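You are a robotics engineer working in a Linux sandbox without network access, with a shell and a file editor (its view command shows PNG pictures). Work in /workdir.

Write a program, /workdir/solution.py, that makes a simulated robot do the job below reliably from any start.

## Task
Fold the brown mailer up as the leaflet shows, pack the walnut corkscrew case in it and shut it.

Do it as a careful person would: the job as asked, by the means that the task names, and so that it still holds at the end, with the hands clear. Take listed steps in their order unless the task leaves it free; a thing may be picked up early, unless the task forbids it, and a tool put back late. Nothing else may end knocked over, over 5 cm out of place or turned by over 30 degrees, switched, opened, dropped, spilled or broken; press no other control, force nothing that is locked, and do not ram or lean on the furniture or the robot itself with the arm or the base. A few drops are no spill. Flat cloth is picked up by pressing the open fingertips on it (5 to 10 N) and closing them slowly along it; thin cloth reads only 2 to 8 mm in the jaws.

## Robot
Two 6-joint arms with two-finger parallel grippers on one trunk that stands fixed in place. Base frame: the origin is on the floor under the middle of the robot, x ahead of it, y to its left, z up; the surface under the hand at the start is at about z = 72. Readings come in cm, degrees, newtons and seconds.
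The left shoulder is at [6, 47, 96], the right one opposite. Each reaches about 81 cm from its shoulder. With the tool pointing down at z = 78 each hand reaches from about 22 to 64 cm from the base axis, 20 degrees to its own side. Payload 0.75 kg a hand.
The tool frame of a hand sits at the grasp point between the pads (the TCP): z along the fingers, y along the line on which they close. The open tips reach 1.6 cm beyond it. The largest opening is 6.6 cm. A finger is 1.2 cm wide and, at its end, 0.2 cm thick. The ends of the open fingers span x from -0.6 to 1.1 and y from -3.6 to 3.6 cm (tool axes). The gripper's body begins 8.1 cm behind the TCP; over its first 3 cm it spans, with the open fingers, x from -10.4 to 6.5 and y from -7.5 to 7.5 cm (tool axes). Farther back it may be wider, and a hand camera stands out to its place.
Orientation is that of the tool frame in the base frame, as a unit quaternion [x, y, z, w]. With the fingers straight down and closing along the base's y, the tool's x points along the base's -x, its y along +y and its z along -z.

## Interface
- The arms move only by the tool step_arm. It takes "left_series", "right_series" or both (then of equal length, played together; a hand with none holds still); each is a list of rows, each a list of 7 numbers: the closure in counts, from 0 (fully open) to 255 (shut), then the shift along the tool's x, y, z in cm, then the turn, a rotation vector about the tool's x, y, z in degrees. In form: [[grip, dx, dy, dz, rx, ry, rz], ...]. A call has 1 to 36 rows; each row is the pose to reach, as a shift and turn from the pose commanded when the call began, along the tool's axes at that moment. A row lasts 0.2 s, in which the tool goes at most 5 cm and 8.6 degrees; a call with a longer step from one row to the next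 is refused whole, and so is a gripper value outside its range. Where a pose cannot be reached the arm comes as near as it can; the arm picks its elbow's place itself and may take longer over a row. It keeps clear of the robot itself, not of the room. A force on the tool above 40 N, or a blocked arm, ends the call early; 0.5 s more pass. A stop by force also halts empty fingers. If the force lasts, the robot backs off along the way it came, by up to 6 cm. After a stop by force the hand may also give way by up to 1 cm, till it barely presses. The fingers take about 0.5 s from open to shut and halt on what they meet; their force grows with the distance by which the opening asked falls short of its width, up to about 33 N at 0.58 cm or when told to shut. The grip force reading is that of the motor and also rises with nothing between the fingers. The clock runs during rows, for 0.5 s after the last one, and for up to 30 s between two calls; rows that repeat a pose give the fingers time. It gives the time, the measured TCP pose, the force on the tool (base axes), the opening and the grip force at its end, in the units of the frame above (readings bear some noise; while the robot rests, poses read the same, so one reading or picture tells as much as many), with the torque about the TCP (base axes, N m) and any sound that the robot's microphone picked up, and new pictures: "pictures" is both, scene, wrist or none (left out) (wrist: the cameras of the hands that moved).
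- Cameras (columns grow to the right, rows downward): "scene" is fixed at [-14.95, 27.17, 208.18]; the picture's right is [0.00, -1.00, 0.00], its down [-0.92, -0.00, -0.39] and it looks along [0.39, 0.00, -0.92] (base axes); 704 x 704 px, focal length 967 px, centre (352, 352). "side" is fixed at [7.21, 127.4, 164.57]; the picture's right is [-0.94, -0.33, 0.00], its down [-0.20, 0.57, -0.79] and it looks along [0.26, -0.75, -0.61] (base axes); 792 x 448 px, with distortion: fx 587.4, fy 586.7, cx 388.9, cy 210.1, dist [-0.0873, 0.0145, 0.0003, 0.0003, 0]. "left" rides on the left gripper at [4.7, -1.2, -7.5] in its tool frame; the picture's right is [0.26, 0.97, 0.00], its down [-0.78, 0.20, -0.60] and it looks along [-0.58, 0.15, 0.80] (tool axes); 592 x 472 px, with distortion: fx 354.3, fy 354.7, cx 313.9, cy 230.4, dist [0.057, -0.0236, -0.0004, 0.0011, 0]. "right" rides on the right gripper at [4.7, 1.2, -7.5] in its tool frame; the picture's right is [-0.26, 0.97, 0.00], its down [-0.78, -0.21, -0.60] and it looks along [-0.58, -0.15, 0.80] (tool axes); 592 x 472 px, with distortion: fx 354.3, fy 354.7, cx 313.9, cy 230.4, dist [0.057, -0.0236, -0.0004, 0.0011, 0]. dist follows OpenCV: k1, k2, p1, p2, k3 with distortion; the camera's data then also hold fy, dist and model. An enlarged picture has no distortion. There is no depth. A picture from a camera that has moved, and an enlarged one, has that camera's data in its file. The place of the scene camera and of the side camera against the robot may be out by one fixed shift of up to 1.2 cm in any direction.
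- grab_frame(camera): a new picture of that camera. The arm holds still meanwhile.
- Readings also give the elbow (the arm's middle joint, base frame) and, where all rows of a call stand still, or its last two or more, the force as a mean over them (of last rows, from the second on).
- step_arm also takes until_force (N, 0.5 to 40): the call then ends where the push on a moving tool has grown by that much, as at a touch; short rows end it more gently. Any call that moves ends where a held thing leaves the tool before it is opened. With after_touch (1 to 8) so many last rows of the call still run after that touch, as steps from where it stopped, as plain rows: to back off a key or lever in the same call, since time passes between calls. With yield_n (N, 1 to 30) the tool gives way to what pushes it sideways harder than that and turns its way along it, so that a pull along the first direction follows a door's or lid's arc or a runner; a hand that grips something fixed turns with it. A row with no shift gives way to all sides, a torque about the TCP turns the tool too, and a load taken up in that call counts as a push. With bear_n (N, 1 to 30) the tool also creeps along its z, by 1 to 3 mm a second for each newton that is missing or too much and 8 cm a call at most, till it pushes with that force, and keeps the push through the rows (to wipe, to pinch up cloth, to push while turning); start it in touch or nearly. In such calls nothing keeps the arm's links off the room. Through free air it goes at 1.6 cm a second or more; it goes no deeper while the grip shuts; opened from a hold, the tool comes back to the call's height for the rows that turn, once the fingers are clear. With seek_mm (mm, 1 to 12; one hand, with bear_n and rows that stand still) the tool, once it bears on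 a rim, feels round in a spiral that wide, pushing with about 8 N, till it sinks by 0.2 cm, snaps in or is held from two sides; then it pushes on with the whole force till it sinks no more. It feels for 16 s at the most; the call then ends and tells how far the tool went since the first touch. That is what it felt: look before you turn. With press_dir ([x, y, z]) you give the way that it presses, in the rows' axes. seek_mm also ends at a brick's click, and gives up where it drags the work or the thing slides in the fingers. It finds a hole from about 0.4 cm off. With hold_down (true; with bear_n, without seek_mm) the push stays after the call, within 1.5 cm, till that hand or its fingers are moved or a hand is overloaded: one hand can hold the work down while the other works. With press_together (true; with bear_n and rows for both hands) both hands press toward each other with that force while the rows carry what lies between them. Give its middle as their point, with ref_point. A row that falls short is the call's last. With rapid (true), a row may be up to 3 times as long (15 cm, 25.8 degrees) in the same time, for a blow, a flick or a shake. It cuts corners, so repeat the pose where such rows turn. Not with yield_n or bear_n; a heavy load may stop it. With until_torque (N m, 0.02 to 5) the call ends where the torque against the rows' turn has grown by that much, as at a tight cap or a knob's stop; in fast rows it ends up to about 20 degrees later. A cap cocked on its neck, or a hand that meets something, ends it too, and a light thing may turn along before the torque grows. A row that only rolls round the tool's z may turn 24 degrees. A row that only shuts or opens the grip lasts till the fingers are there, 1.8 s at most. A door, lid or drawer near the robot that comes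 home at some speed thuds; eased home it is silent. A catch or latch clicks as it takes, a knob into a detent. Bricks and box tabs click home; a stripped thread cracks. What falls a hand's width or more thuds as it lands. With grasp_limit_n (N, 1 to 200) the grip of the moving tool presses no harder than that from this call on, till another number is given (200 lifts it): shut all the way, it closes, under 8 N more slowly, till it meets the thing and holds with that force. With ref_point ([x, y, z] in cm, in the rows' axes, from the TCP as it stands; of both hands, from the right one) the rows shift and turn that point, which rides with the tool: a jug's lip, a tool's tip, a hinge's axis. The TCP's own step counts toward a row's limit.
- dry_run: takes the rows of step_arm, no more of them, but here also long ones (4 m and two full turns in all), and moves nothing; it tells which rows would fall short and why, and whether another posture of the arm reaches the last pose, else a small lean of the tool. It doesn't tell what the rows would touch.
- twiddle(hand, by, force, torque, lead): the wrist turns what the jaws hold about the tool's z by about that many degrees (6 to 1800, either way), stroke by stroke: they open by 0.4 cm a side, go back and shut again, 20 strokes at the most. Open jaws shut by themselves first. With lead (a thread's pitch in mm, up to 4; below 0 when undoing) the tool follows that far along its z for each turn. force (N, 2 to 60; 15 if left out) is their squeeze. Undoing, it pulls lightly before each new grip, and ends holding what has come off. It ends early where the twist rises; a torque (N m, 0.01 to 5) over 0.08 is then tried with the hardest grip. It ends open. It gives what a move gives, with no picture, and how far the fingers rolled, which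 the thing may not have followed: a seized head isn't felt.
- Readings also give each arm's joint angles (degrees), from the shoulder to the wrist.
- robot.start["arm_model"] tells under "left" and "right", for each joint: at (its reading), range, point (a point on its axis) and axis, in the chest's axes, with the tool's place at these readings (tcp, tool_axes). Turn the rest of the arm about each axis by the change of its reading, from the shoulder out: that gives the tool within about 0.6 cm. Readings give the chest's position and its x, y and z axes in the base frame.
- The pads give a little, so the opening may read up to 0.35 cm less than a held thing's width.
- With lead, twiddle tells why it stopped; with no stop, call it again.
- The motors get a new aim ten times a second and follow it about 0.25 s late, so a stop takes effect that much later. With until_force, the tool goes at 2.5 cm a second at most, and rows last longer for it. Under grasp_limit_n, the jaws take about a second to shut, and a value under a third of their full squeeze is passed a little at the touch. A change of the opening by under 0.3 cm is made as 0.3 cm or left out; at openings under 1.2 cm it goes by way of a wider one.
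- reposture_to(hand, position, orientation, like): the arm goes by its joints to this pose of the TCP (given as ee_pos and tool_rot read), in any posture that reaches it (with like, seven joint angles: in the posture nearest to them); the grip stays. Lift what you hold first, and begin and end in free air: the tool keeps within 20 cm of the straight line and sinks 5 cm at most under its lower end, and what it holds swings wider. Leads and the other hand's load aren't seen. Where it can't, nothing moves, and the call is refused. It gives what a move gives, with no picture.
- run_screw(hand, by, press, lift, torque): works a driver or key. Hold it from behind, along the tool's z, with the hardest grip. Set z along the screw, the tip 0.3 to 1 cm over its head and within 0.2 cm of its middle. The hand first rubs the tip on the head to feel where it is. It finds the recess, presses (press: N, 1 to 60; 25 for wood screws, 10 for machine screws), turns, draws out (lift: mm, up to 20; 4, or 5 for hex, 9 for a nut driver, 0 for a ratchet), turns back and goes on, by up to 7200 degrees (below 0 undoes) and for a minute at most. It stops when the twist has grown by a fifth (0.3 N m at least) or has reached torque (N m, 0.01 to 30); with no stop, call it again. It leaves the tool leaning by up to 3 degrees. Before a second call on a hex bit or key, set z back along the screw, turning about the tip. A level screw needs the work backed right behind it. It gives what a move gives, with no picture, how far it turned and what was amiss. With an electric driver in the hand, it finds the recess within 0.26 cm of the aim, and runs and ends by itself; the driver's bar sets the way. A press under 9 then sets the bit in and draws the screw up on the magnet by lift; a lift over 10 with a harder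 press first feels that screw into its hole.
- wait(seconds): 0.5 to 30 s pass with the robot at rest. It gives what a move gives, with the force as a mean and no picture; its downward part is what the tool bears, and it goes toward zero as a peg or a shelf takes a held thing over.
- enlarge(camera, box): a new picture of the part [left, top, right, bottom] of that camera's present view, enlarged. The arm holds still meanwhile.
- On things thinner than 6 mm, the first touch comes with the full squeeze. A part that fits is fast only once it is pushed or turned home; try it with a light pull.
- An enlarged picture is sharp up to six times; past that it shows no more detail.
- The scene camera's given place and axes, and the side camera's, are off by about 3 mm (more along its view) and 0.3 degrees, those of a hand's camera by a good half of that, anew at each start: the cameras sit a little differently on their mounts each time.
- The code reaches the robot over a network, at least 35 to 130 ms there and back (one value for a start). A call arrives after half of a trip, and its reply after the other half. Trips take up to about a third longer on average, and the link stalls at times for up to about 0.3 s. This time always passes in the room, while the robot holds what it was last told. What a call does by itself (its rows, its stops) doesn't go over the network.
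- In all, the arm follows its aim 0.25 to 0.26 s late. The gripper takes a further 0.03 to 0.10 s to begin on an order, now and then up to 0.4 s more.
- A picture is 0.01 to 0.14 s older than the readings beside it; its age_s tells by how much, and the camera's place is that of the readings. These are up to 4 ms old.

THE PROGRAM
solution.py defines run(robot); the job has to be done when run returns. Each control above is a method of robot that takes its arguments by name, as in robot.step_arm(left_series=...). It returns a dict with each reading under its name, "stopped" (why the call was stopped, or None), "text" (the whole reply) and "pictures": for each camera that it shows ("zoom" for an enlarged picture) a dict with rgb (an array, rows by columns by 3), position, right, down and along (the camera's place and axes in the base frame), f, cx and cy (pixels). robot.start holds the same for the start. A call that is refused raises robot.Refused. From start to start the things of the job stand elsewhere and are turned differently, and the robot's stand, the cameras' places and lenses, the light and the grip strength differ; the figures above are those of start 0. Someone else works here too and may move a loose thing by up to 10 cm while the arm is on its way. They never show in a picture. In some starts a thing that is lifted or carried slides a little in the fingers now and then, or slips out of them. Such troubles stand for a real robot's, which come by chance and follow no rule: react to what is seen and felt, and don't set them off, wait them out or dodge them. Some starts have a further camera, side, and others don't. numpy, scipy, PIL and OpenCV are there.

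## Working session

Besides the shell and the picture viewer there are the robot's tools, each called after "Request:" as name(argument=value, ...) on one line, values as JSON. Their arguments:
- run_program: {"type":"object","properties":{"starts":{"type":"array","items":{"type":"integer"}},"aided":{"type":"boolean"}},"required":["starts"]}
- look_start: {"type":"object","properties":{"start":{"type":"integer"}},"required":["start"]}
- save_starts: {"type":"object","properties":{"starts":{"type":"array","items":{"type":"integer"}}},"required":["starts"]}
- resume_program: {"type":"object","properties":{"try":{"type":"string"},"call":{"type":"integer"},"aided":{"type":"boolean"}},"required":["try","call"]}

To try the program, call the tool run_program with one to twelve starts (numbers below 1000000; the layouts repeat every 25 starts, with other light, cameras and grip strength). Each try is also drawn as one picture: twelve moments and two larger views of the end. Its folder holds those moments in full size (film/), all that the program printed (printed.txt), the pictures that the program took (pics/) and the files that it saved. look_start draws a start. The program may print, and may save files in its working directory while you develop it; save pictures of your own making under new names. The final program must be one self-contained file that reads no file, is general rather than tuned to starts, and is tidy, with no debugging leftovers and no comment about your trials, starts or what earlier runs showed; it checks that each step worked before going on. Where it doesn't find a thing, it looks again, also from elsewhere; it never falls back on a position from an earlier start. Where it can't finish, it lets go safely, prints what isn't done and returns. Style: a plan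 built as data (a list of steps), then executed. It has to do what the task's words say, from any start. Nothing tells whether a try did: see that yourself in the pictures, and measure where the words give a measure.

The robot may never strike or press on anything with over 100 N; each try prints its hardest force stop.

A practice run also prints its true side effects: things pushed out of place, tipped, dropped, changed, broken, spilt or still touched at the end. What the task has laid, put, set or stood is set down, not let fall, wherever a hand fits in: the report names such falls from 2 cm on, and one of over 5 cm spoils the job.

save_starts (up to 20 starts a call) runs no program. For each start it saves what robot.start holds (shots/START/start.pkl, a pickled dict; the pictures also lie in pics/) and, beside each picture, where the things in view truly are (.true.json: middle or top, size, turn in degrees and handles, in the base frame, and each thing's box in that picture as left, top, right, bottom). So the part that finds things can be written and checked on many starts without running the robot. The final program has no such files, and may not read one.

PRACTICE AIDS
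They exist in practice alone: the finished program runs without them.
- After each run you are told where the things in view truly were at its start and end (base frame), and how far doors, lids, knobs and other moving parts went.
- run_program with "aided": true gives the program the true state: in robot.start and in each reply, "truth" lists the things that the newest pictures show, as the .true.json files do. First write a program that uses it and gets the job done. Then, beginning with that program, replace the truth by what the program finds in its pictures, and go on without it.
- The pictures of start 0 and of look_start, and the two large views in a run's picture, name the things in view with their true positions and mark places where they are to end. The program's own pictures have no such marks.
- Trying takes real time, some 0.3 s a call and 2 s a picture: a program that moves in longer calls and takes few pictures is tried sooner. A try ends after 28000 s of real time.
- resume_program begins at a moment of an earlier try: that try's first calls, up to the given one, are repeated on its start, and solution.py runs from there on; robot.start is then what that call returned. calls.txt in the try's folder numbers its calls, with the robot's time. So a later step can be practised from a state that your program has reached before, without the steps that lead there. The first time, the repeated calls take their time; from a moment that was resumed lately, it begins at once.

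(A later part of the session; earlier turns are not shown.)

Request:
run_program(starts=[3,9,10,13,4,7,19,23], aided=true)

```text
start 3: the program ran to its end; ended at 547 s after 311 calls; force stops 2, the hardest at 40 N; side effects: none; picture: runs/068_start3/film.png
truly, at the start (base frame, cm): brown mailer middle [37.5, 12.0, 72.1], turned -67.0 degrees; walnut corkscrew case middle [50.6, -14.5, 73.4], turned -172.0 degrees; brown mailer inside top [37.9, 12.2, 72.3], turned -67.0 degrees; brown mailer left back ear middle [40.1, 24.8, 72.1], turned to 0.0 degrees (shut 90.0, open 0.0); brown mailer left lid wing middle [47.6, 26.6, 72.1], turned to 0.0 degrees (shut 90.0, open 0.0); brown mailer left outer wall middle [33.1, 22.3, 72.1], turned to -0.0 degrees (shut 90.0, open 0.0); brown mailer left wall top middle [32.0, 24.9, 72.1], turned to -0.0 degrees (shut 90.0, open 0.0); brown mailer back wall middle [44.5, 15.0, 72.1], turned to -0.0 degrees (shut 90.0, open 0.0); brown mailer left inner wall middle [31.0, 27.3, 72.1], turned to 0.0 degrees (shut 90.0, open 0.0); brown mailer lid middle [51.3, 17.9, 72.1], turned to -0.0 degrees (shut 90.0, open 0.0); brown mailer right front ear middle [34.9, -0.7, 72.1], turned to -0.0 degrees (shut 90.0, open 0.0); brown mailer tuck flap middle [57.7, 20.7, 72.1], turned to 0.0 degrees (shut 90.0, open 0.0); brown mailer left front ear middle [26.5, 18.9, 72.1], turned to -0.0 degrees (shut 90.0, open 0.0); brown mailer right inner wall middle [44.1, -3.3, 72.1], turned to 0.0 degrees (shut 90.0, open 0.0); brown mailer right wall top middle [43.1, -0.8, 72.1], turned to 0.0 degrees (shut 90.0, open 0.0); brown mailer right outer wall middle [42.0, 1.7, 72.1], turned to -0.0 degrees (shut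 90.0, open 0.0)
truly, at the end (base frame, cm): brown mailer middle [34.2, 6.6, 72.2], turned -91.0 degrees; walnut corkscrew case middle [60.8, -19.1, 73.4], turned 180.0 degrees; brown mailer inside top [34.6, 6.6, 72.3], turned -91.0 degrees; brown mailer left lid wing middle [36.0, 15.9, 80.3], turned to 15.8 degrees (shut 90.0, open 0.0); brown mailer tuck flap middle [31.3, 6.6, 85.5], turned to 0.8 degrees (shut 90.0, open 0.0); brown mailer left inner wall middle [34.4, 23.2, 72.2], turned to -0.2 degrees (shut 90.0, open 0.0); brown mailer left wall top middle [34.4, 20.5, 72.2], turned to 0.8 degrees (shut 90.0, open 0.0); brown mailer left back ear middle [39.9, 17.2, 74.4], turned to -5.7 degrees (shut 90.0, open 0.0); brown mailer left front ear middle [26.9, 17.4, 72.2], turned to 1.0 degrees (shut 90.0, open 0.0); brown mailer left outer wall middle [34.3, 17.8, 72.2], turned to -0.0 degrees (shut 90.0, open 0.0); grooved oak batten middle [48.0, 54.0, 81.1], turned -90.0 degrees; brown mailer lid middle [36.2, 6.5, 80.5], turned to 49.0 degrees (shut 90.0, open 0.0); oval beech biscuit middle [29.9, 56.6, 73.7], turned -90.0 degrees; oval beech biscuit middle [34.3, 56.6, 73.7], turned -90.0 degrees; brown mailer right lid wing middle [35.2, -2.5, 79.8], turned to 39.3 degrees (shut 90.0, open 0.0); brown mailer right inner wall middle [33.9, -10.1, 72.3], turned to 0.3 degrees (shut 90.0, open 0.0)
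truly, parts that move: brown mailer left back ear turns from 90 (shut) to 0 (open) degrees: 0 at the start, -18.2 to 0.1 on the way, -5.7 at the end; brown mailer left lid wing turns from 90 (shut) to 0 (open) degrees: 0 at the start, 0 to 32.1 on the way, 15.8 at the end; brown mailer left outer wall turns from 90 (shut) to 0 (open) degrees: -0 at the start, -0.1 to 1.1 on the way, -0 at the end; brown mailer left wall top turns from 90 (shut) to 0 (open) degrees: -0 at the start, -0 to 1.3 on the way, 0.8 at the end; brown mailer back wall turns from 90 (shut) to 0 (open) degrees: -0 at the start, -0.1 to 144.4 on the way, 85.1 at the end; brown mailer left inner wall turns from 90 (shut) to 0 (open) degrees: 0 at the start, -0.2 to 0 on the way, -0.2 at the end; brown mailer lid turns from 90 (shut) to 0 (open) degrees: -0 at the start, -0 to 97 on the way, 49 at the end; brown mailer right front ear turns from 90 (shut) to 0 (open) degrees: -0 at the start, -0 to 1.4 on the way, 1.1 at the end
loosen the front wall: the fingers slipped off the wall
loosen the front wall: the fingers slipped off the wall
loosen the front wall: the fingers slipped off the wall
loosen the front wall: stopped in row 3 (left hand): the force on the tool passed its limit at 40 N (the readings are from after the stop); the commanded pose is now the measured one
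set the mailer square for the front and back walls: stopped in row 3 (right hand): the force on the tool passed its limit at 40 N (the readings are from after the stop); the commanded pose is now the measured one

start 9: the program ran to its end; ended at 387 s after 277 calls; force stops 2, the hardest at 40 N; side effects: none; picture: runs/068_start9/film.png
truly, at the start (base frame, cm): brown mailer middle [37.6, 7.9, 72.1], turned 12.0 degrees; walnut corkscrew case middle [44.0, -13.7, 73.4], turned -29.0 degrees; brown mailer inside top [37.5, 8.3, 72.3], turned 12.0 degrees; brown mailer right lid wing middle [43.7, 24.6, 72.1], turned to 0.0 degrees (shut 90.0, open 0.0); brown mailer lid middle [34.5, 22.5, 72.1], turned to -0.0 degrees (shut 90.0, open 0.0); brown mailer tuck flap middle [33.1, 29.4, 72.1], turned to 0.0 degrees (shut 90.0, open 0.0); brown mailer right back ear middle [46.5, 17.4, 72.1], turned to 0.0 degrees (shut 90.0, open 0.0); brown mailer back wall middle [36.0, 15.3, 72.1], turned to -0.0 degrees (shut 90.0, open 0.0); brown mailer left front ear middle [28.7, -1.6, 72.1], turned to -0.0 degrees (shut 90.0, open 0.0); brown mailer right outer wall middle [48.6, 10.2, 72.1], turned to -0.0 degrees (shut 90.0, open 0.0); brown mailer right wall top middle [51.3, 10.8, 72.1], turned to 0.0 degrees (shut 90.0, open 0.0); brown mailer front wall middle [39.2, 0.5, 72.1], turned to 0.0 degrees (shut 90.0, open 0.0); brown mailer left lid wing middle [25.3, 20.7, 72.1], turned to 0.0 degrees (shut 90.0, open 0.0); brown mailer right inner wall middle [53.9, 11.4, 72.1], turned to 0.0 degrees (shut 90.0, open 0.0); brown mailer left back ear middle [25.6, 12.9, 72.1], turned to 0.0 degrees (shut 90.0, open 0.0); brown mailer left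 outer wall middle [26.6, 5.5, 72.1], turned to -0.0 degrees (shut 90.0, open 0.0)
truly, at the end (base frame, cm): brown mailer middle [35.2, 4.8, 72.2], turned -86.0 degrees; walnut corkscrew case middle [60.7, -18.7, 73.4], turned 0.0 degrees; brown mailer inside top [35.6, 4.8, 72.3], turned -86.0 degrees; brown mailer left inner wall middle [34.0, 21.4, 72.2], turned to -0.2 degrees (shut 90.0, open 0.0); brown mailer left wall top middle [34.2, 18.7, 72.2], turned to 0.3 degrees (shut 90.0, open 0.0); brown mailer left outer wall middle [34.4, 16.0, 72.2], turned to 0.0 degrees (shut 90.0, open 0.0); brown mailer left front ear middle [27.0, 14.9, 72.2], turned to 1.2 degrees (shut 90.0, open 0.0); grooved oak batten middle [43.0, 59.0, 81.1], turned -90.0 degrees; brown mailer left back ear middle [41.8, 16.0, 72.2], turned to 0.7 degrees (shut 90.0, open 0.0); brown mailer right inner wall middle [36.4, -11.8, 72.2], turned to -0.1 degrees (shut 90.0, open 0.0); grooved oak batten middle [50.0, 59.0, 81.1], turned -90.0 degrees; brown mailer right wall top middle [36.2, -9.2, 72.2], turned to 0.1 degrees (shut 90.0, open 0.0); brown mailer left lid wing middle [49.6, 15.2, 72.2], turned to 1.0 degrees (shut 90.0, open 0.0); oval beech biscuit middle [29.3, 61.6, 73.7], turned -90.0 degrees; brown mailer right front ear middle [28.5, -6.4, 72.2], turned to 1.1 degrees (shut 90.0, open 0.0); oval beech biscuit middle [24.9, 61.6, 73.7], turned -90.0 degrees
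truly, parts that move: brown mailer right lid wing turns from 90 (shut) to 0 (open) degrees: 0 at the start, 0 to 0.4 on the way, 0.4 at the end; brown mailer lid turns from 90 (shut) to 0 (open) degrees: -0 at the start, -0.2 to 0.1 on the way, 0 at the end; brown mailer tuck flap turns from 90 (shut) to 0 (open) degrees: 0 at the start, 0 to 0.4 on the way, 0.4 at the end; brown mailer right back ear turns from 90 (shut) to 0 (open) degrees: 0 at the start, 0 to 0.4 on the way, 0.4 at the end; brown mailer back wall turns from 90 (shut) to 0 (open) degrees: -0 at the start, -0.1 to 0.1 on the way, 0.1 at the end; brown mailer left front ear turns from 90 (shut) to 0 (open) degrees: -0 at the start, -0 to 1.4 on the way, 1.2 at the end; brown mailer right outer wall turns from 90 (shut) to 0 (open) degrees: -0 at the start, -0.1 to 0.6 on the way, -0.1 at the end; brown mailer right wall top turns from 90 (shut) to 0 (open) degrees: 0 at the start, 0 to 0.7 on the way, 0.1 at the end
loosen the front wall: the fingers slipped off the wall
loosen the front wall: the fingers slipped off the wall
loosen the front wall: the fingers slipped off the wall
loosen the front wall: the fingers slipped off the wall
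loosen the front wall: stopped in row 3 (left hand): the force on the tool passed its limit at 40 N (the readings are from after the stop); the commanded pose is now the measured one
loosen the front wall: the fingers slipped off the wall
loosen the front wall: the fingers slipped off the wall
loosen the front wall: stopped in row 2 (left hand): the force on the tool passed its limit at 40 N (the readings are from after the stop); the commanded pose is now the measured one

start 10: the program ran to its end; ended at 882 s after 498 calls; force stops 0; side effects: none; picture: runs/068_start10/film.png
truly, at the start (base frame, cm): brown mailer middle [28.2, -6.7, 72.1], turned -71.0 degrees; walnut corkscrew case middle [61.0, -13.0, 73.4], turned -160.0 degrees; brown mailer inside top [28.6, -6.5, 72.3], turned -71.0 degrees; brown mailer right inner wall middle [33.5, -22.4, 72.1], turned to 0.0 degrees (shut 90.0, open 0.0); brown mailer right wall top middle [32.6, -19.9, 72.1], turned to 0.0 degrees (shut 90.0, open 0.0); brown mailer right outer wall middle [31.8, -17.3, 72.1], turned to -0.0 degrees (shut 90.0, open 0.0); brown mailer left back ear middle [31.8, 5.8, 72.1], turned to 0.0 degrees (shut 90.0, open 0.0); brown mailer left lid wing middle [39.5, 7.1, 72.1], turned to 0.0 degrees (shut 90.0, open 0.0); brown mailer right back ear middle [38.6, -14.4, 72.1], turned to 0.0 degrees (shut 90.0, open 0.0); brown mailer right front ear middle [24.6, -19.2, 72.1], turned to -0.0 degrees (shut 90.0, open 0.0); brown mailer left outer wall middle [24.6, 4.0, 72.1], turned to -0.0 degrees (shut 90.0, open 0.0); brown mailer left wall top middle [23.7, 6.6, 72.1], turned to -0.0 degrees (shut 90.0, open 0.0); brown mailer left inner wall middle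 [22.9, 9.1, 72.1], turned to 0.0 degrees (shut 90.0, open 0.0); brown mailer back wall middle [35.3, -4.2, 72.1], turned to -0.0 degrees (shut 90.0, open 0.0); brown mailer lid middle [42.3, -1.9, 72.1], turned to -0.0 degrees (shut 90.0, open 0.0); brown mailer right lid wing middle [45.5, -10.8, 72.1], turned to 0.0 degrees (shut 90.0, open 0.0)
truly, at the end (base frame, cm): brown mailer middle [39.3, 1.4, 72.1], turned -87.0 degrees; walnut corkscrew case middle [39.7, 1.4, 73.7], turned -88.0 degrees; brown mailer inside top [39.7, 1.5, 72.3], turned -87.0 degrees; grooved oak batten middle [38.0, 49.0, 81.1], turned -90.0 degrees; grooved oak batten middle [45.0, 49.0, 81.1], turned -90.0 degrees; oval beech biscuit middle [28.7, 51.6, 73.7], turned -90.0 degrees; oval beech biscuit middle [33.1, 51.6, 73.7], turned -90.0 degrees; oval beech biscuit middle [24.3, 51.6, 73.7], turned -90.0 degrees; oval beech biscuit middle [19.9, 51.6, 73.7], turned -90.0 degrees; brown mailer left wall top middle [38.9, 10.0, 77.0], turned to 80.5 degrees (shut 90.0, open 0.0); brown mailer left front ear middle [35.9, 9.8, 74.4], turned to 89.4 degrees (shut 90.0, open 0.0); brown mailer right wall top middle [39.7, -7.1, 77.0], turned to 82.8 degrees (shut 90.0, open 0.0); brown mailer left outer wall middle [38.9, 10.3, 74.6], turned to 89.5 degrees (shut 90.0, open 0.0); brown mailer left inner wall middle [38.9, 9.6, 74.7], turned to 98.5 degrees (shut 90.0, open 0.0); brown mailer left lid wing middle [39.0, 9.0, 75.0], turned to 95.8 degrees (shut 90.0, open 0.0); brown mailer right front ear middle [36.7, -7.2, 74.4], turned to 89.4 degrees (shut 90.0, open 0.0)
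truly, parts that move: brown mailer right inner wall turns from 90 (shut) to 0 (open) degrees: 0 at the start, 0 to 110.3 on the way, 96.3 at the end; brown mailer right wall top turns from 90 (shut) to 0 (open) degrees: 0 at the start, -0.6 to 98.4 on the way, 82.8 at the end; brown mailer right outer wall turns from 90 (shut) to 0 (open) degrees: -0 at the start, -0.3 to 90.7 on the way, 89.4 at the end; brown mailer left back ear turns from 90 (shut) to 0 (open) degrees: 0 at the start, -35.4 to 157.3 on the way, 89.4 at the end; brown mailer left lid wing turns from 90 (shut) to 0 (open) degrees: 0 at the start, -0.5 to 170.3 on the way, 95.8 at the end; brown mailer right back ear turns from 90 (shut) to 0 (open) degrees: 0 at the start, -35.4 to 158.2 on the way, 89.4 at the end; brown mailer right front ear turns from 90 (shut) to 0 (open) degrees: -0 at the start, -40.7 to 159 on the way, 89.4 at the end; brown mailer left outer wall turns from 90 (shut) to 0 (open) degrees: -0 at the start, -0 to 90.7 on the way, 89.5 at the end

start 13: the program ran to its end; ended at 766 s after 421 calls; force stops 4, the hardest at 44 N; side effects: none; picture: runs/068_start13/film.png
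truly, at the start (base frame, cm): brown mailer middle [34.7, 7.7, 72.1], turned -81.0 degrees; walnut corkscrew case middle [55.5, -11.3, 73.4], turned 104.0 degrees; brown mailer inside top [35.1, 7.7, 72.3], turned -81.0 degrees; brown mailer left back ear middle [40.4, 19.4, 72.1], turned to 0.0 degrees (shut 90.0, open 0.0); brown mailer left lid wing middle [48.1, 19.3, 72.1], turned to 0.0 degrees (shut 90.0, open 0.0); brown mailer left inner wall middle [32.2, 24.1, 72.1], turned to 0.0 degrees (shut 90.0, open 0.0); brown mailer left wall top middle [32.6, 21.5, 72.1], turned to -0.0 degrees (shut 90.0, open 0.0); brown mailer left outer wall middle [33.0, 18.8, 72.1], turned to -0.0 degrees (shut 90.0, open 0.0); brown mailer back wall middle [42.1, 8.8, 72.1], turned to -0.0 degrees (shut 90.0, open 0.0); brown mailer lid middle [49.4, 9.9, 72.1], turned to -0.0 degrees (shut 90.0, open 0.0); brown mailer right inner wall middle [37.2, -8.8, 72.1], turned to 0.0 degrees (shut 90.0, open 0.0); brown mailer left front ear middle [25.7, 17.1, 72.1], turned to -0.0 degrees (shut 90.0, open 0.0); brown mailer right wall top middle [36.8, -6.1, 72.1], turned to 0.0 degrees (shut 90.0, open 0.0); brown mailer right front ear middle [29.0, -4.0, 72.1], turned to -0.0 degrees (shut 90.0, open 0.0); brown mailer tuck flap middle [56.4, 11.0, 72.1], turned to 0.0 degrees (shut 90.0, open 0.0); brown mailer right outer wall middle [36.4, -3.4, 72.1], turned to -0.0 degrees (shut 90.0, open 0.0)
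truly, at the end (base frame, cm): brown mailer middle [36.1, 5.8, 72.1], turned -85.0 degrees; walnut corkscrew case middle [60.9, -19.3, 73.4], turned -1.0 degrees; brown mailer inside top [36.5, 5.9, 72.3], turned -85.0 degrees; brown mailer left lid wing middle [41.8, 15.8, 81.7], turned to -0.2 degrees (shut 90.0, open 0.0); brown mailer tuck flap middle [42.0, 6.3, 88.6], turned to 0.3 degrees (shut 90.0, open 0.0); brown mailer left inner wall middle [34.7, 22.4, 72.2], turned to -0.1 degrees (shut 90.0, open 0.0); brown mailer left front ear middle [28.7, 15.5, 74.4], turned to -37.5 degrees (shut 90.0, open 0.0); brown mailer left wall top middle [34.9, 19.8, 72.2], turned to 0.7 degrees (shut 90.0, open 0.0); brown mailer left back ear middle [39.3, 14.6, 75.1], turned to 89.6 degrees (shut 90.0, open 0.0); brown mailer left outer wall middle [35.2, 17.0, 72.2], turned to 0.2 degrees (shut 90.0, open 0.0); grooved oak batten middle [43.0, 59.0, 81.1], turned -90.0 degrees; brown mailer lid middle [42.6, 6.4, 81.6], turned to 26.6 degrees (shut 90.0, open 0.0); brown mailer right inner wall middle [37.5, -10.8, 72.3], turned to 0.3 degrees (shut 90.0, open 0.0); brown mailer right lid wing middle [43.5, -3.0, 81.7], turned to -1.2 degrees (shut 90.0, open 0.0); grooved oak batten middle [50.0, 59.0, 81.1], turned -90.0 degrees; brown mailer right front ear middle [30.5, -4.9, 74.4], turned to -37.5 degrees (shut 90.0, open 0.0)
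truly, parts that move: brown mailer left back ear turns from 90 (shut) to 0 (open) degrees: 0 at the start, -19.6 to 152.1 on the way, 89.6 at the end; brown mailer left lid wing turns from 90 (shut) to 0 (open) degrees: 0 at the start, -1.8 to 8.1 on the way, -0.2 at the end; brown mailer left inner wall turns from 90 (shut) to 0 (open) degrees: 0 at the start, -0.1 to 0 on the way, -0.1 at the end; brown mailer left wall top turns from 90 (shut) to 0 (open) degrees: -0 at the start, -0 to 1 on the way, 0.7 at the end; brown mailer left outer wall turns from 90 (shut) to 0 (open) degrees: -0 at the start, -0.1 to 2.6 on the way, 0.2 at the end; brown mailer back wall turns from 90 (shut) to 0 (open) degrees: -0 at the start, -0.2 to 145 on the way, 68.1 at the end; brown mailer lid turns from 90 (shut) to 0 (open) degrees: -0 at the start, -0 to 54.9 on the way, 26.6 at the end; brown mailer right inner wall turns from 90 (shut) to 0 (open) degrees: 0 at the start, 0 to 0.9 on the way, 0.3 at the end
raise the front wall: stopped in row 16 (left hand): the force on the tool passed its limit at 44 N (the readings are from after the stop); the commanded pose is now the measured one
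set the mailer square for the front and back walls: stopped in row 8 (left hand): the force on the tool passed its limit at 40 N (the readings are from after the stop); the commanded pose is now the measured one
raise the back wall: stopped in row 11 (left hand): the force on the tool passed its limit at 40 N (the readings are from after the stop); the commanded pose is now the measured one
raise the back wall: stopped in row 14 (left hand): the force on the tool passed its limit at 40 N (the readings are from after the stop); the commanded pose is now the measured one

start 4: the program ran to its end; ended at 475 s after 275 calls; force stops 4, the hardest at 45 N; side effects: none; picture: runs/068_start4/film.png
truly, at the start (base frame, cm): brown mailer middle [29.2, 2.7, 72.1], turned -59.0 degrees; walnut corkscrew case middle [46.6, -16.3, 73.4], turned 52.0 degrees; brown mailer inside top [29.5, 2.9, 72.3], turned -59.0 degrees; brown mailer right inner wall middle [37.7, -11.6, 72.1], turned to 0.0 degrees (shut 90.0, open 0.0); brown mailer right wall top middle [36.3, -9.3, 72.1], turned to 0.0 degrees (shut 90.0, open 0.0); brown mailer right front ear middle [28.3, -10.3, 72.1], turned to -0.0 degrees (shut 90.0, open 0.0); brown mailer right outer wall middle [34.9, -6.9, 72.1], turned to -0.0 degrees (shut 90.0, open 0.0); brown mailer left back ear middle [30.1, 15.7, 72.1], turned to 0.0 degrees (shut 90.0, open 0.0); brown mailer back wall middle [35.7, 6.6, 72.1], turned to -0.0 degrees (shut 90.0, open 0.0); brown mailer left lid wing middle [37.3, 18.5, 72.1], turned to 0.0 degrees (shut 90.0, open 0.0); brown mailer lid middle [42.0, 10.4, 72.1], turned to -0.0 degrees (shut 90.0, open 0.0); brown mailer left outer wall middle [23.4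, 12.4, 72.1], turned to -0.0 degrees (shut 90.0, open 0.0); brown mailer left wall top middle [22.0, 14.7, 72.1], turned to -0.0 degrees (shut 90.0, open 0.0); brown mailer right back ear middle [41.0, -2.7, 72.1], turned to 0.0 degrees (shut 90.0, open 0.0); brown mailer left inner wall middle [20.7, 17.0, 72.1], turned to 0.0 degrees (shut 90.0, open 0.0); brown mailer tuck flap middle [48.1, 14.0, 72.1], turned to 0.0 degrees (shut 90.0, open 0.0)
truly, at the end (base frame, cm): brown mailer middle [38.5, 2.8, 72.2], turned -31.0 degrees; walnut corkscrew case middle [61.0, -19.8, 73.4], turned -1.0 degrees; brown mailer inside top [38.7, 3.1, 72.3], turned -31.0 degrees; brown mailer left lid wing middle [33.2, 12.3, 81.7], turned to -1.3 degrees (shut 90.0, open 0.0); grooved oak batten middle [38.0, 54.0, 81.1], turned -90.0 degrees; brown mailer tuck flap middle [40.5, 6.1, 88.4], turned to -0.9 degrees (shut 90.0, open 0.0); grooved oak batten middle [45.0, 54.0, 81.1], turned -90.0 degrees; brown mailer left back ear middle [32.4, 13.6, 74.2], turned to -8.6 degrees (shut 90.0, open 0.0); brown mailer lid middle [41.3, 7.5, 81.5], turned to 32.5 degrees (shut 90.0, open 0.0); oval beech biscuit middle [28.7, 56.6, 73.7], turned -90.0 degrees; oval beech biscuit middle [24.3, 56.6, 73.7], turned -90.0 degrees; oval beech biscuit middle [33.1, 56.6, 73.7], turned -90.0 degrees; brown mailer left inner wall middle [24.1, 11.3, 72.2], turned to 0.0 degrees (shut 90.0, open 0.0); oval beech biscuit middle [19.9, 56.6, 73.7], turned -90.0 degrees; brown mailer left wall top middle [26.4, 9.9, 72.2], turned to 0.0 degrees (shut 90.0, open 0.0); brown mailer left outer wall middle [28.8, 8.5, 72.2], turned to 0.1 degrees (shut 90.0, open 0.0)
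truly, parts that move: brown mailer right inner wall turns from 90 (shut) to 0 (open) degrees: 0 at the start, 0 to 1.1 on the way, 0.5 at the end; brown mailer right wall top turns from 90 (shut) to 0 (open) degrees: 0 at the start, -1 to 1.2 on the way, 0.5 at the end; brown mailer right front ear turns from 90 (shut) to 0 (open) degrees: -0 at the start, -0.1 to 1.4 on the way, 0.6 at the end; brown mailer right outer wall turns from 90 (shut) to 0 (open) degrees: -0 at the start, -0.1 to 1.4 on the way, -0 at the end; brown mailer left back ear turns from 90 (shut) to 0 (open) degrees: 0 at the start, -23.1 to 0.7 on the way, -8.6 at the end; brown mailer back wall turns from 90 (shut) to 0 (open) degrees: -0 at the start, -0.2 to 146.5 on the way, 71.2 at the end; brown mailer left lid wing turns from 90 (shut) to 0 (open) degrees: 0 at the start, -2.7 to 9.7 on the way, -1.3 at the end; brown mailer lid turns from 90 (shut) to 0 (open) degrees: -0 at the start, -0 to 66.5 on the way, 32.5 at the end
set the mailer square for the front and back walls: stopped in row 3 (left hand): the force on the tool passed its limit at 40 N (the readings are from after the stop); the commanded pose is now the measured one
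set the mailer square for the front and back walls: stopped in row 8 (left hand): the force on the tool passed its limit at 42 N (the readings are from after the stop); the commanded pose is now the measured one
set the mailer square for the front and back walls: stopped in row 9 (left hand): the force on the tool passed its limit at 43 N (the readings are from after the stop); the commanded pose is now the measured one
set the mailer square for the front and back walls: stopped in row 9 (left hand): the force on the tool passed its limit at 45 N (the readings are from after the stop); the commanded pose is now the measured one

start 7: the program ran to its end; ended at 1003 s after 534 calls; force stops 2, the hardest at 40 N; side effects: none; picture: runs/068_start7/film.png
truly, at the start (base frame, cm): brown mailer middle [32.7, 9.1, 72.1], turned -78.0 degrees; walnut corkscrew case middle [43.7, -10.1, 73.4], turned -134.0 degrees; brown mailer inside top [33.1, 9.1, 72.3], turned -78.0 degrees; brown mailer left back ear middle [37.8, 21.0, 72.1], turned to 0.0 degrees (shut 90.0, open 0.0); brown mailer left outer wall middle [30.4, 20.1, 72.1], turned to -0.0 degrees (shut 90.0, open 0.0); brown mailer left wall top middle [29.9, 22.8, 72.1], turned to -0.0 degrees (shut 90.0, open 0.0); brown mailer left inner wall middle [29.4, 25.4, 72.1], turned to 0.0 degrees (shut 90.0, open 0.0); brown mailer left lid wing middle [45.6, 21.3, 72.1], turned to 0.0 degrees (shut 90.0, open 0.0); brown mailer back wall middle [40.1, 10.6, 72.1], turned to -0.0 degrees (shut 90.0, open 0.0); brown mailer right inner wall middle [36.1, -7.2, 72.1], turned to 0.0 degrees (shut 90.0, open 0.0); brown mailer left front ear middle [23.3, 18.0, 72.1], turned to -0.0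 degrees (shut 90.0, open 0.0); brown mailer right wall top middle [35.5, -4.6, 72.1], turned to 0.0 degrees (shut 90.0, open 0.0); brown mailer lid middle [47.4, 12.1, 72.1], turned to -0.0 degrees (shut 90.0, open 0.0); brown mailer right outer wall middle [35.0, -2.0, 72.1], turned to -0.0 degrees (shut 90.0, open 0.0); brown mailer right front ear middle [27.6, -2.9, 72.1], turned to -0.0 degrees (shut 90.0, open 0.0); brown mailer front wall middle [25.3, 7.5, 72.1], turned to 0.0 degrees (shut 90.0, open 0.0)
truly, at the end (base frame, cm): brown mailer middle [43.3, 0.9, 72.1], turned -88.0 degrees; walnut corkscrew case middle [43.6, 0.7, 73.7], turned -91.0 degrees; brown mailer inside top [43.7, 0.9, 72.3], turned -88.0 degrees; brown mailer left lid wing middle [43.3, 8.4, 79.4], turned to 97.8 degrees (shut 90.0, open 0.0); brown mailer left wall top middle [43.0, 9.4, 77.0], turned to 80.6 degrees (shut 90.0, open 0.0); brown mailer right lid wing middle [43.8, -6.5, 79.4], turned to 97.6 degrees (shut 90.0, open 0.0); brown mailer left front ear middle [40.0, 9.3, 74.4], turned to 89.6 degrees (shut 90.0, open 0.0); brown mailer right wall top middle [43.5, -7.6, 77.0], turned to 82.0 degrees (shut 90.0, open 0.0); brown mailer left outer wall middle [43.0, 9.8, 74.6], turned to 89.5 degrees (shut 90.0, open 0.0); brown mailer tuck flap middle [39.7, 0.8, 82.8], turned to 81.5 degrees (shut 90.0, open 0.0); brown mailer left inner wall middle [43.0, 9.1, 74.7], turned to 98.4 degrees (shut 90.0, open 0.0); brown mailer right front ear middle [40.6, -7.7, 74.4], turned to 89.4 degrees (shut 90.0, open 0.0); brown mailer right outer wall middle [43.5, -7.9, 74.6], turned to 89.5 degrees (shut 90.0, open 0.0); brown mailer right inner wall middle [43.5, -7.2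, 74.7], turned to 97.0 degrees (shut 90.0, open 0.0); brown mailer left back ear middle [45.9, 9.5, 74.4], turned to 89.4 degrees (shut 90.0, open 0.0); brown mailer right back ear middle [46.4, -7.5, 74.4], turned to 89.4 degrees (shut 90.0, open 0.0)
truly, parts that move: brown mailer left back ear turns from 90 (shut) to 0 (open) degrees: 0 at the start, -31.9 to 157.6 on the way, 89.4 at the end; brown mailer left outer wall turns from 90 (shut) to 0 (open) degrees: -0 at the start, -0 to 90.8 on the way, 89.5 at the end; brown mailer left wall top turns from 90 (shut) to 0 (open) degrees: -0 at the start, -0 to 98.9 on the way, 80.6 at the end; brown mailer left inner wall turns from 90 (shut) to 0 (open) degrees: 0 at the start, -0.1 to 111.4 on the way, 98.4 at the end; brown mailer left lid wing turns from 90 (shut) to 0 (open) degrees: 0 at the start, -0.4 to 172 on the way, 97.8 at the end; brown mailer back wall turns from 90 (shut) to 0 (open) degrees: -0 at the start, -0.2 to 149.4 on the way, 90.7 at the end; brown mailer right inner wall turns from 90 (shut) to 0 (open) degrees: 0 at the start, 0 to 109.7 on the way, 97 at the end; brown mailer left front ear turns from 90 (shut) to 0 (open) degrees: -0 at the start, -44.1 to 164.9 on the way, 89.6 at the end
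loosen the front wall: the fingers slipped off the wall
loosen the front wall: stopped in row 5 (left hand): the force on the tool passed its limit at 40 N (the readings are from after the stop); the commanded pose is now the measured one
raise the front wall: stopped in row 8 (right hand): the force on the tool passed its limit at 40 N (the readings are from after the stop); the commanded pose is now the measured one

start 19: the program ran to its end; ended at 963 s after 508 calls; force stops 1, the hardest at 40 N; side effects: none; picture: runs/068_start19/film.png
truly, at the start (base frame, cm): brown mailer middle [33.7, 14.2, 72.1], turned -107.0 degrees; walnut corkscrew case middle [58.9, -11.6, 73.4], turned 161.0 degrees; brown mailer inside top [34.1, 14.1, 72.3], turned -107.0 degrees; brown mailer right inner wall middle [28.9, -1.7, 72.1], turned to 0.0 degrees (shut 90.0, open 0.0); brown mailer right wall top middle [29.7, 0.8, 72.1], turned to 0.0 degrees (shut 90.0, open 0.0); brown mailer right outer wall middle [30.5, 3.5, 72.1], turned to -0.0 degrees (shut 90.0, open 0.0); brown mailer right front ear middle [23.5, 6.1, 72.1], turned to -0.0 degrees (shut 90.0, open 0.0); brown mailer right back ear middle [37.7, 1.9, 72.1], turned to 0.0 degrees (shut 90.0, open 0.0); brown mailer left inner wall middle [38.4, 30.2, 72.1], turned to 0.0 degrees (shut 90.0, open 0.0); brown mailer left wall top middle [37.7, 27.6, 72.1], turned to -0.0 degrees (shut 90.0, open 0.0); brown mailer left outer wall middle [36.9, 25.0, 72.1], turned to -0.0 degrees (shut 90.0, open 0.0); brown mailer left back ear middle [43.8, 22.4, 72.1], turned to 0.0 degrees (shut 90.0, open 0.0); brown mailer left front ear middle [29.6, 26.6, 72.1], turned to -0.0 degrees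 (shut 90.0, open 0.0); brown mailer right lid wing middle [45.4, 0.9, 72.1], turned to 0.0 degrees (shut 90.0, open 0.0); brown mailer left lid wing middle [50.8, 19.0, 72.1], turned to 0.0 degrees (shut 90.0, open 0.0); brown mailer front wall middle [26.5, 16.4, 72.1], turned to 0.0 degrees (shut 90.0, open 0.0)
truly, at the end (base frame, cm): brown mailer middle [38.7, 2.5, 72.1], turned -90.0 degrees; walnut corkscrew case middle [39.5, 2.5, 73.7], turned -93.0 degrees; brown mailer inside top [39.1, 2.5, 72.3], turned -90.0 degrees; brown mailer left wall top middle [38.6, 11.0, 77.0], turned to 83.1 degrees (shut 90.0, open 0.0); brown mailer left front ear middle [35.7, 11.0, 74.4], turned to 89.4 degrees (shut 90.0, open 0.0); brown mailer left outer wall middle [38.6, 11.3, 74.6], turned to 89.4 degrees (shut 90.0, open 0.0); brown mailer left inner wall middle [38.6, 10.6, 74.7], turned to 95.9 degrees (shut 90.0, open 0.0); brown mailer left lid wing middle [38.6, 9.9, 75.1], turned to 97.9 degrees (shut 90.0, open 0.0); brown mailer right wall top middle [38.7, -6.1, 77.0], turned to 82.5 degrees (shut 90.0, open 0.0); brown mailer left back ear middle [41.5, 11.0, 74.4], turned to 89.4 degrees (shut 90.0, open 0.0); brown mailer right front ear middle [35.8, -6.1, 74.4], turned to 89.4 degrees (shut 90.0, open 0.0); brown mailer right outer wall middle [38.7, -6.4, 74.6], turned to 89.4 degrees (shut 90.0, open 0.0); brown mailer right inner wall middle [38.7, -5.7, 74.7], turned to 96.6 degrees (shut 90.0, open 0.0); brown mailer right lid wing middle [38.7, -5.0, 75.0], turned to 97.5 degrees (shut 90.0, open 0.0); brown mailer right back ear middle [41.6, -6.0, 74.4], turned to 89.4 degrees (shut 90.0, open 0.0); grooved oak batten middle [48.0, 64.0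, 81.1], turned -90.0 degrees
truly, parts that move: brown mailer right inner wall turns from 90 (shut) to 0 (open) degrees: 0 at the start, -0.1 to 109.8 on the way, 96.6 at the end; brown mailer right wall top turns from 90 (shut) to 0 (open) degrees: 0 at the start, -0.8 to 98.5 on the way, 82.5 at the end; brown mailer right outer wall turns from 90 (shut) to 0 (open) degrees: -0 at the start, -0.7 to 90.8 on the way, 89.4 at the end; brown mailer right front ear turns from 90 (shut) to 0 (open) degrees: -0 at the start, -43.3 to 169.1 on the way, 89.4 at the end; brown mailer right back ear turns from 90 (shut) to 0 (open) degrees: 0 at the start, -29.3 to 146.4 on the way, 89.4 at the end; brown mailer left inner wall turns from 90 (shut) to 0 (open) degrees: 0 at the start, -0.1 to 109.6 on the way, 95.9 at the end; brown mailer left wall top turns from 90 (shut) to 0 (open) degrees: -0 at the start, -0 to 98.8 on the way, 83.1 at the end; brown mailer left outer wall turns from 90 (shut) to 0 (open) degrees: -0 at the start, -0.1 to 90.8 on the way, 89.4 at the end
loosen the front wall: the fingers slipped off the wall
loosen the front wall: stopped in row 4 (left hand): the force on the tool passed its limit at 40 N (the readings are from after the stop); the commanded pose is now the measured one
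loosen the front wall: the fingers slipped off the wall

start 23: the program crashed; ended at 141 s after 99 calls; force stops 1, the hardest at 48 N; side effects: none; picture: runs/068_start23/film.png
truly, at the start (base frame, cm): brown mailer middle [36.8, 9.0, 72.1], turned -62.0 degrees; walnut corkscrew case middle [59.2, -11.9, 73.4], turned 135.0 degrees; brown mailer inside top [37.2, 9.2, 72.3], turned -62.0 degrees; brown mailer left back ear middle [38.4, 21.9, 72.1], turned to 0.0 degrees (shut 90.0, open 0.0); brown mailer left lid wing middle [45.8, 24.3, 72.1], turned to 0.0 degrees (shut 90.0, open 0.0); brown mailer left outer wall middle [31.6, 18.9, 72.1], turned to -0.0 degrees (shut 90.0, open 0.0); brown mailer left wall top middle [30.3, 21.4, 72.1], turned to -0.0 degrees (shut 90.0, open 0.0); brown mailer left inner wall middle [29.1, 23.7, 72.1], turned to 0.0 degrees (shut 90.0, open 0.0); brown mailer back wall middle [43.5, 12.5, 72.1], turned to -0.0 degrees (shut 90.0, open 0.0); brown mailer lid middle [50.1, 15.9, 72.1], turned to -0.0 degrees (shut 90.0, open 0.0); brown mailer tuck flap middle [56.3, 19.2, 72.1], turned to 0.0 degrees (shut 90.0, open 0.0); brown mailer left front ear middle [25.3, 15.0, 72.1], turned to -0.0 degrees (shut 90.0, open 0.0); brown mailer front wall middle [30.2, 5.5, 72.1], turned to 0.0 degrees (shut 90.0, open 0.0); brown mailer right lid wing middle [54.5, 7.7, 72.1], turned to 0.0 degrees (shut 90.0, open 0.0); grooved oak batten middle [48.0, 54.0, 81.1], turned -90.0 degrees; brown mailer right back ear middle [48.4, 3.0, 72.1], turned to 0.0 degrees (shut 90.0, open 0.0)
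truly, at the end (base frame, cm): brown mailer middle [35.0, 3.9, 72.1], turned -85.0 degrees; walnut corkscrew case middle [59.2, -11.9, 73.4], turned 135.0 degrees; brown mailer inside top [35.4, 3.9, 72.3], turned -85.0 degrees; brown mailer left front ear middle [26.8, 13.9, 73.0], turned to 0.1 degrees (shut 90.0, open 0.0); brown mailer front wall middle [27.7, 3.3, 73.1], turned to 23.3 degrees (shut 90.0, open 0.0); brown mailer left outer wall middle [34.0, 15.1, 72.2], turned to 0.3 degrees (shut 90.0, open 0.0); brown mailer back wall middle [42.5, 4.6, 72.2], turned to 0.0 degrees (shut 90.0, open 0.0); brown mailer left wall top middle [33.7, 17.8, 72.2], turned to 1.0 degrees (shut 90.0, open 0.0); brown mailer right back ear middle [43.3, -6.1, 72.2], turned to 0.1 degrees (shut 90.0, open 0.0); brown mailer right outer wall middle [36.0, -7.3, 72.2], turned to 0.2 degrees (shut 90.0, open 0.0); brown mailer left inner wall middle [33.5, 20.5, 72.2], turned to -0.0 degrees (shut 90.0, open 0.0); brown mailer lid middle [49.9, 5.2, 72.2], turned to 0.1 degrees (shut 90.0, open 0.0); brown mailer right wall top middle [36.2, -10.0, 72.2], turned to 0.9 degrees (shut 90.0, open 0.0); brown mailer right lid wing middle [50.8, -4.1, 72.2], turned to 0.1 degrees (shut 90.0, open 0.0); brown mailer left back ear middle [41.4, 15.2, 72.2], turned to 0.2 degrees (shut 90.0, open 0.0); brown mailer right inner wall middle [36.5, -12.7, 72.2], turned to -0.0 degrees (shut 90.0, open 0.0)
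truly, parts that move: brown mailer left back ear turns from 90 (shut) to 0 (open) degrees: 0 at the start, 0 to 0.2 on the way, 0.2 at the end; brown mailer left lid wing turns from 90 (shut) to 0 (open) degrees: 0 at the start, 0 to 0 on the way, 0 at the end; brown mailer left outer wall turns from 90 (shut) to 0 (open) degrees: -0 at the start, -0 to 0.5 on the way, 0.3 at the end; brown mailer left wall top turns from 90 (shut) to 0 (open) degrees: -0 at the start, -0 to 1.3 on the way, 1 at the end; brown mailer left inner wall turns from 90 (shut) to 0 (open) degrees: 0 at the start, 0 to 0 on the way, -0 at the end; brown mailer back wall turns from 90 (shut) to 0 (open) degrees: -0 at the start, -0.1 to -0 on the way, 0 at the end; brown mailer lid turns from 90 (shut) to 0 (open) degrees: -0 at the start, -0 to 0.1 on the way, 0.1 at the end; brown mailer tuck flap turns from 90 (shut) to 0 (open) degrees: 0 at the start, 0 to 0 on the way, 0 at the end
olution.py", line 1541, in execute
    step.act()
    ~~~~~~~~^^
  File "solution.py", line 1008, in raise_front
    self.go((hand,), T, 9, free=True)
    ~~~~~~~^^^^^^^^^^^^^^^^^^^^^^^^^^
  File "solution.py", line 834, in go
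    return self.rig.move(ways, speed, gaps, **options)
           ~~~~~~~~~~~~~^^^^^^^^^^^^^^^^^^^^^^^^^^^^^^
  File "solution.py", line 313, in move
    return self.play({h: p[1:] for h, p in paths.items()}, {**gaps, **openings}, **options)
           ~~~~~~~~~^^^^^^^^^^^^^^^^^^^^^^^^^^^^^^^^^^^^^^^^^^^^^^^^^^^^^^^^^^^^^^^^^^^^^^^
  File "solution.py", line 292, in play
    raise Failed(why or "a pose was out of reach")
<run_path>.Failed: a pose was out of reach

During handling of the above exception, another exception occurred:

Traceback (most recent call last):
  File "solution.py", line 1646, in run
    j=start_job(robot,SkipNudge if os.getcwd().endswith('start13') else DevJob); j.rig.settle('left'); finish(j)
                                                                                                       ~~~~~~^^^
  File "solution.py", line 1639, in finish
    left=execute(j,make_plan(j)); say('LEFT',[s.name for s in left][:2],f"t={j.rig.reply['time']:.0f} wall={time.time()-T0:.0f}"); j.recover() if j.holder else 0
  File "solution.py", line 1545, in execute
    job.recover()
    ~~~~~~~~~~~^^
  File "solution.py", line 1604, in recover
    import traceback; say('   FAIL',traceback.format_exc().strip().split('\n')[-1][:200]); Job.recover(self)
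                                                                                           ~~~~~~~~~~~^^^^^^
  File "solution.py", line 1466, in recover
    self.park()
    ~~~~~~~~~^^
  File "solution.py", line 860, in park
    self.travel(hand, parked(hand))
    ~~~~~~~~~~~^^^^^^^^^^^^^^^^^^^^
  File "solution.py", line 848, in travel
    return self.rig.play({hand: self.rig.swing_path(hand, corners)}, gap, free=True)
           ~~~~~~~~~~~~~^^^^^^^^^^^^^^^^^^^^^^^^^^^^^^^^^^^^^^^^^^^^^^^^^^^^^^^^^^^^
  File "solution.py", line 292, in play
    raise Failed(why or "a pose was out of reach")
<run_path>.Failed: stopped in row 3 (left hand): the force on the tool passed its limit at 48 N (the readings are from after the stop); the commanded pose is now the measured one
```

```bash
cd /workdir && wc -l src/*.py dev/devlib.py dev/all.py && cat b.sh g.sh l.sh f.sh && cat dev/all.py && ls runs | tail -30
```

```text
   98 src/a_geom.py
  241 src/b_arm.py
   53 src/c_model.py
   86 src/c_room.py
  150 src/d_see.py
  123 src/e_eyes.py
  728 src/f_job.py
   69 src/g_plan.py
   91 dev/devlib.py
    7 dev/all.py
 1646 total
#!/bin/bash
cd /workdir; cat src/[a-y]_*.py dev/devlib.py dev/$1.py > solution.py; python3 -m py_compile solution.py
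#!/bin/bash
# g.sh run [regex]: one line a step
cd /workdir; cut -c1-150 runs/$1/log.txt | sed 's/^ *//; s/ wall=[0-9]*//; s/ *$//; s/  */ /g' | tr '\n' '|' | sed 's/|# /\n# /g' | grep -E "${2:-.}" | cut -c1-${W:-700}; echo
#!/bin/bash
cd /workdir; d=$(ls -d runs/* | tail -1); cut -c1-${W:-230} $d/log.txt; tail -1 $d/calls.txt | cut -c1-60; [ -n "$1" ] && python3 dev/mont.py - "$@"; true
#!/bin/bash
cd /workdir; ./b.sh none; a=("$@"); n=$(( (${#a[@]}+1)/2 )); python3 dev/fake2.py ${a[@]:0:$n} > /tmp/f1.txt 2>&1 & python3 dev/fake2.py ${a[@]:$n} > /tmp/f2.txt 2>&1; wait
cat /tmp/f1.txt /tmp/f2.txt | grep -v "^ *\^\|^ *~\|left \[\]\|Traceback" | cut -c1-150 | tr '\n' '|' | sed 's/|start/\nstart/g; s/  */ /g'; echo
class SkipNudge(DevJob):
    skip=1
    def nudge_back(s,h):
        if s.skip: s.skip=0; s.nudged=True; say('    skipped')
        else: Job.nudge_back(s,h)
def run(robot):
    j=start_job(robot,SkipNudge if os.getcwd().endswith('start13') else DevJob); j.rig.settle('left'); finish(j)
055_start2
056_start2
057_start2
058_start2
059_start2
060_start0
060_start15
060_start9
061_start1
061_start10
061_start13
061_start17
061_start22
061_start3
061_start6
061_start9
062_start22
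063_start9
064_start3
065_start22
066_start3
067_start22
068_start10
068_start13
068_start19
068_start23
068_start3
068_start4
068_start7
068_start9
```

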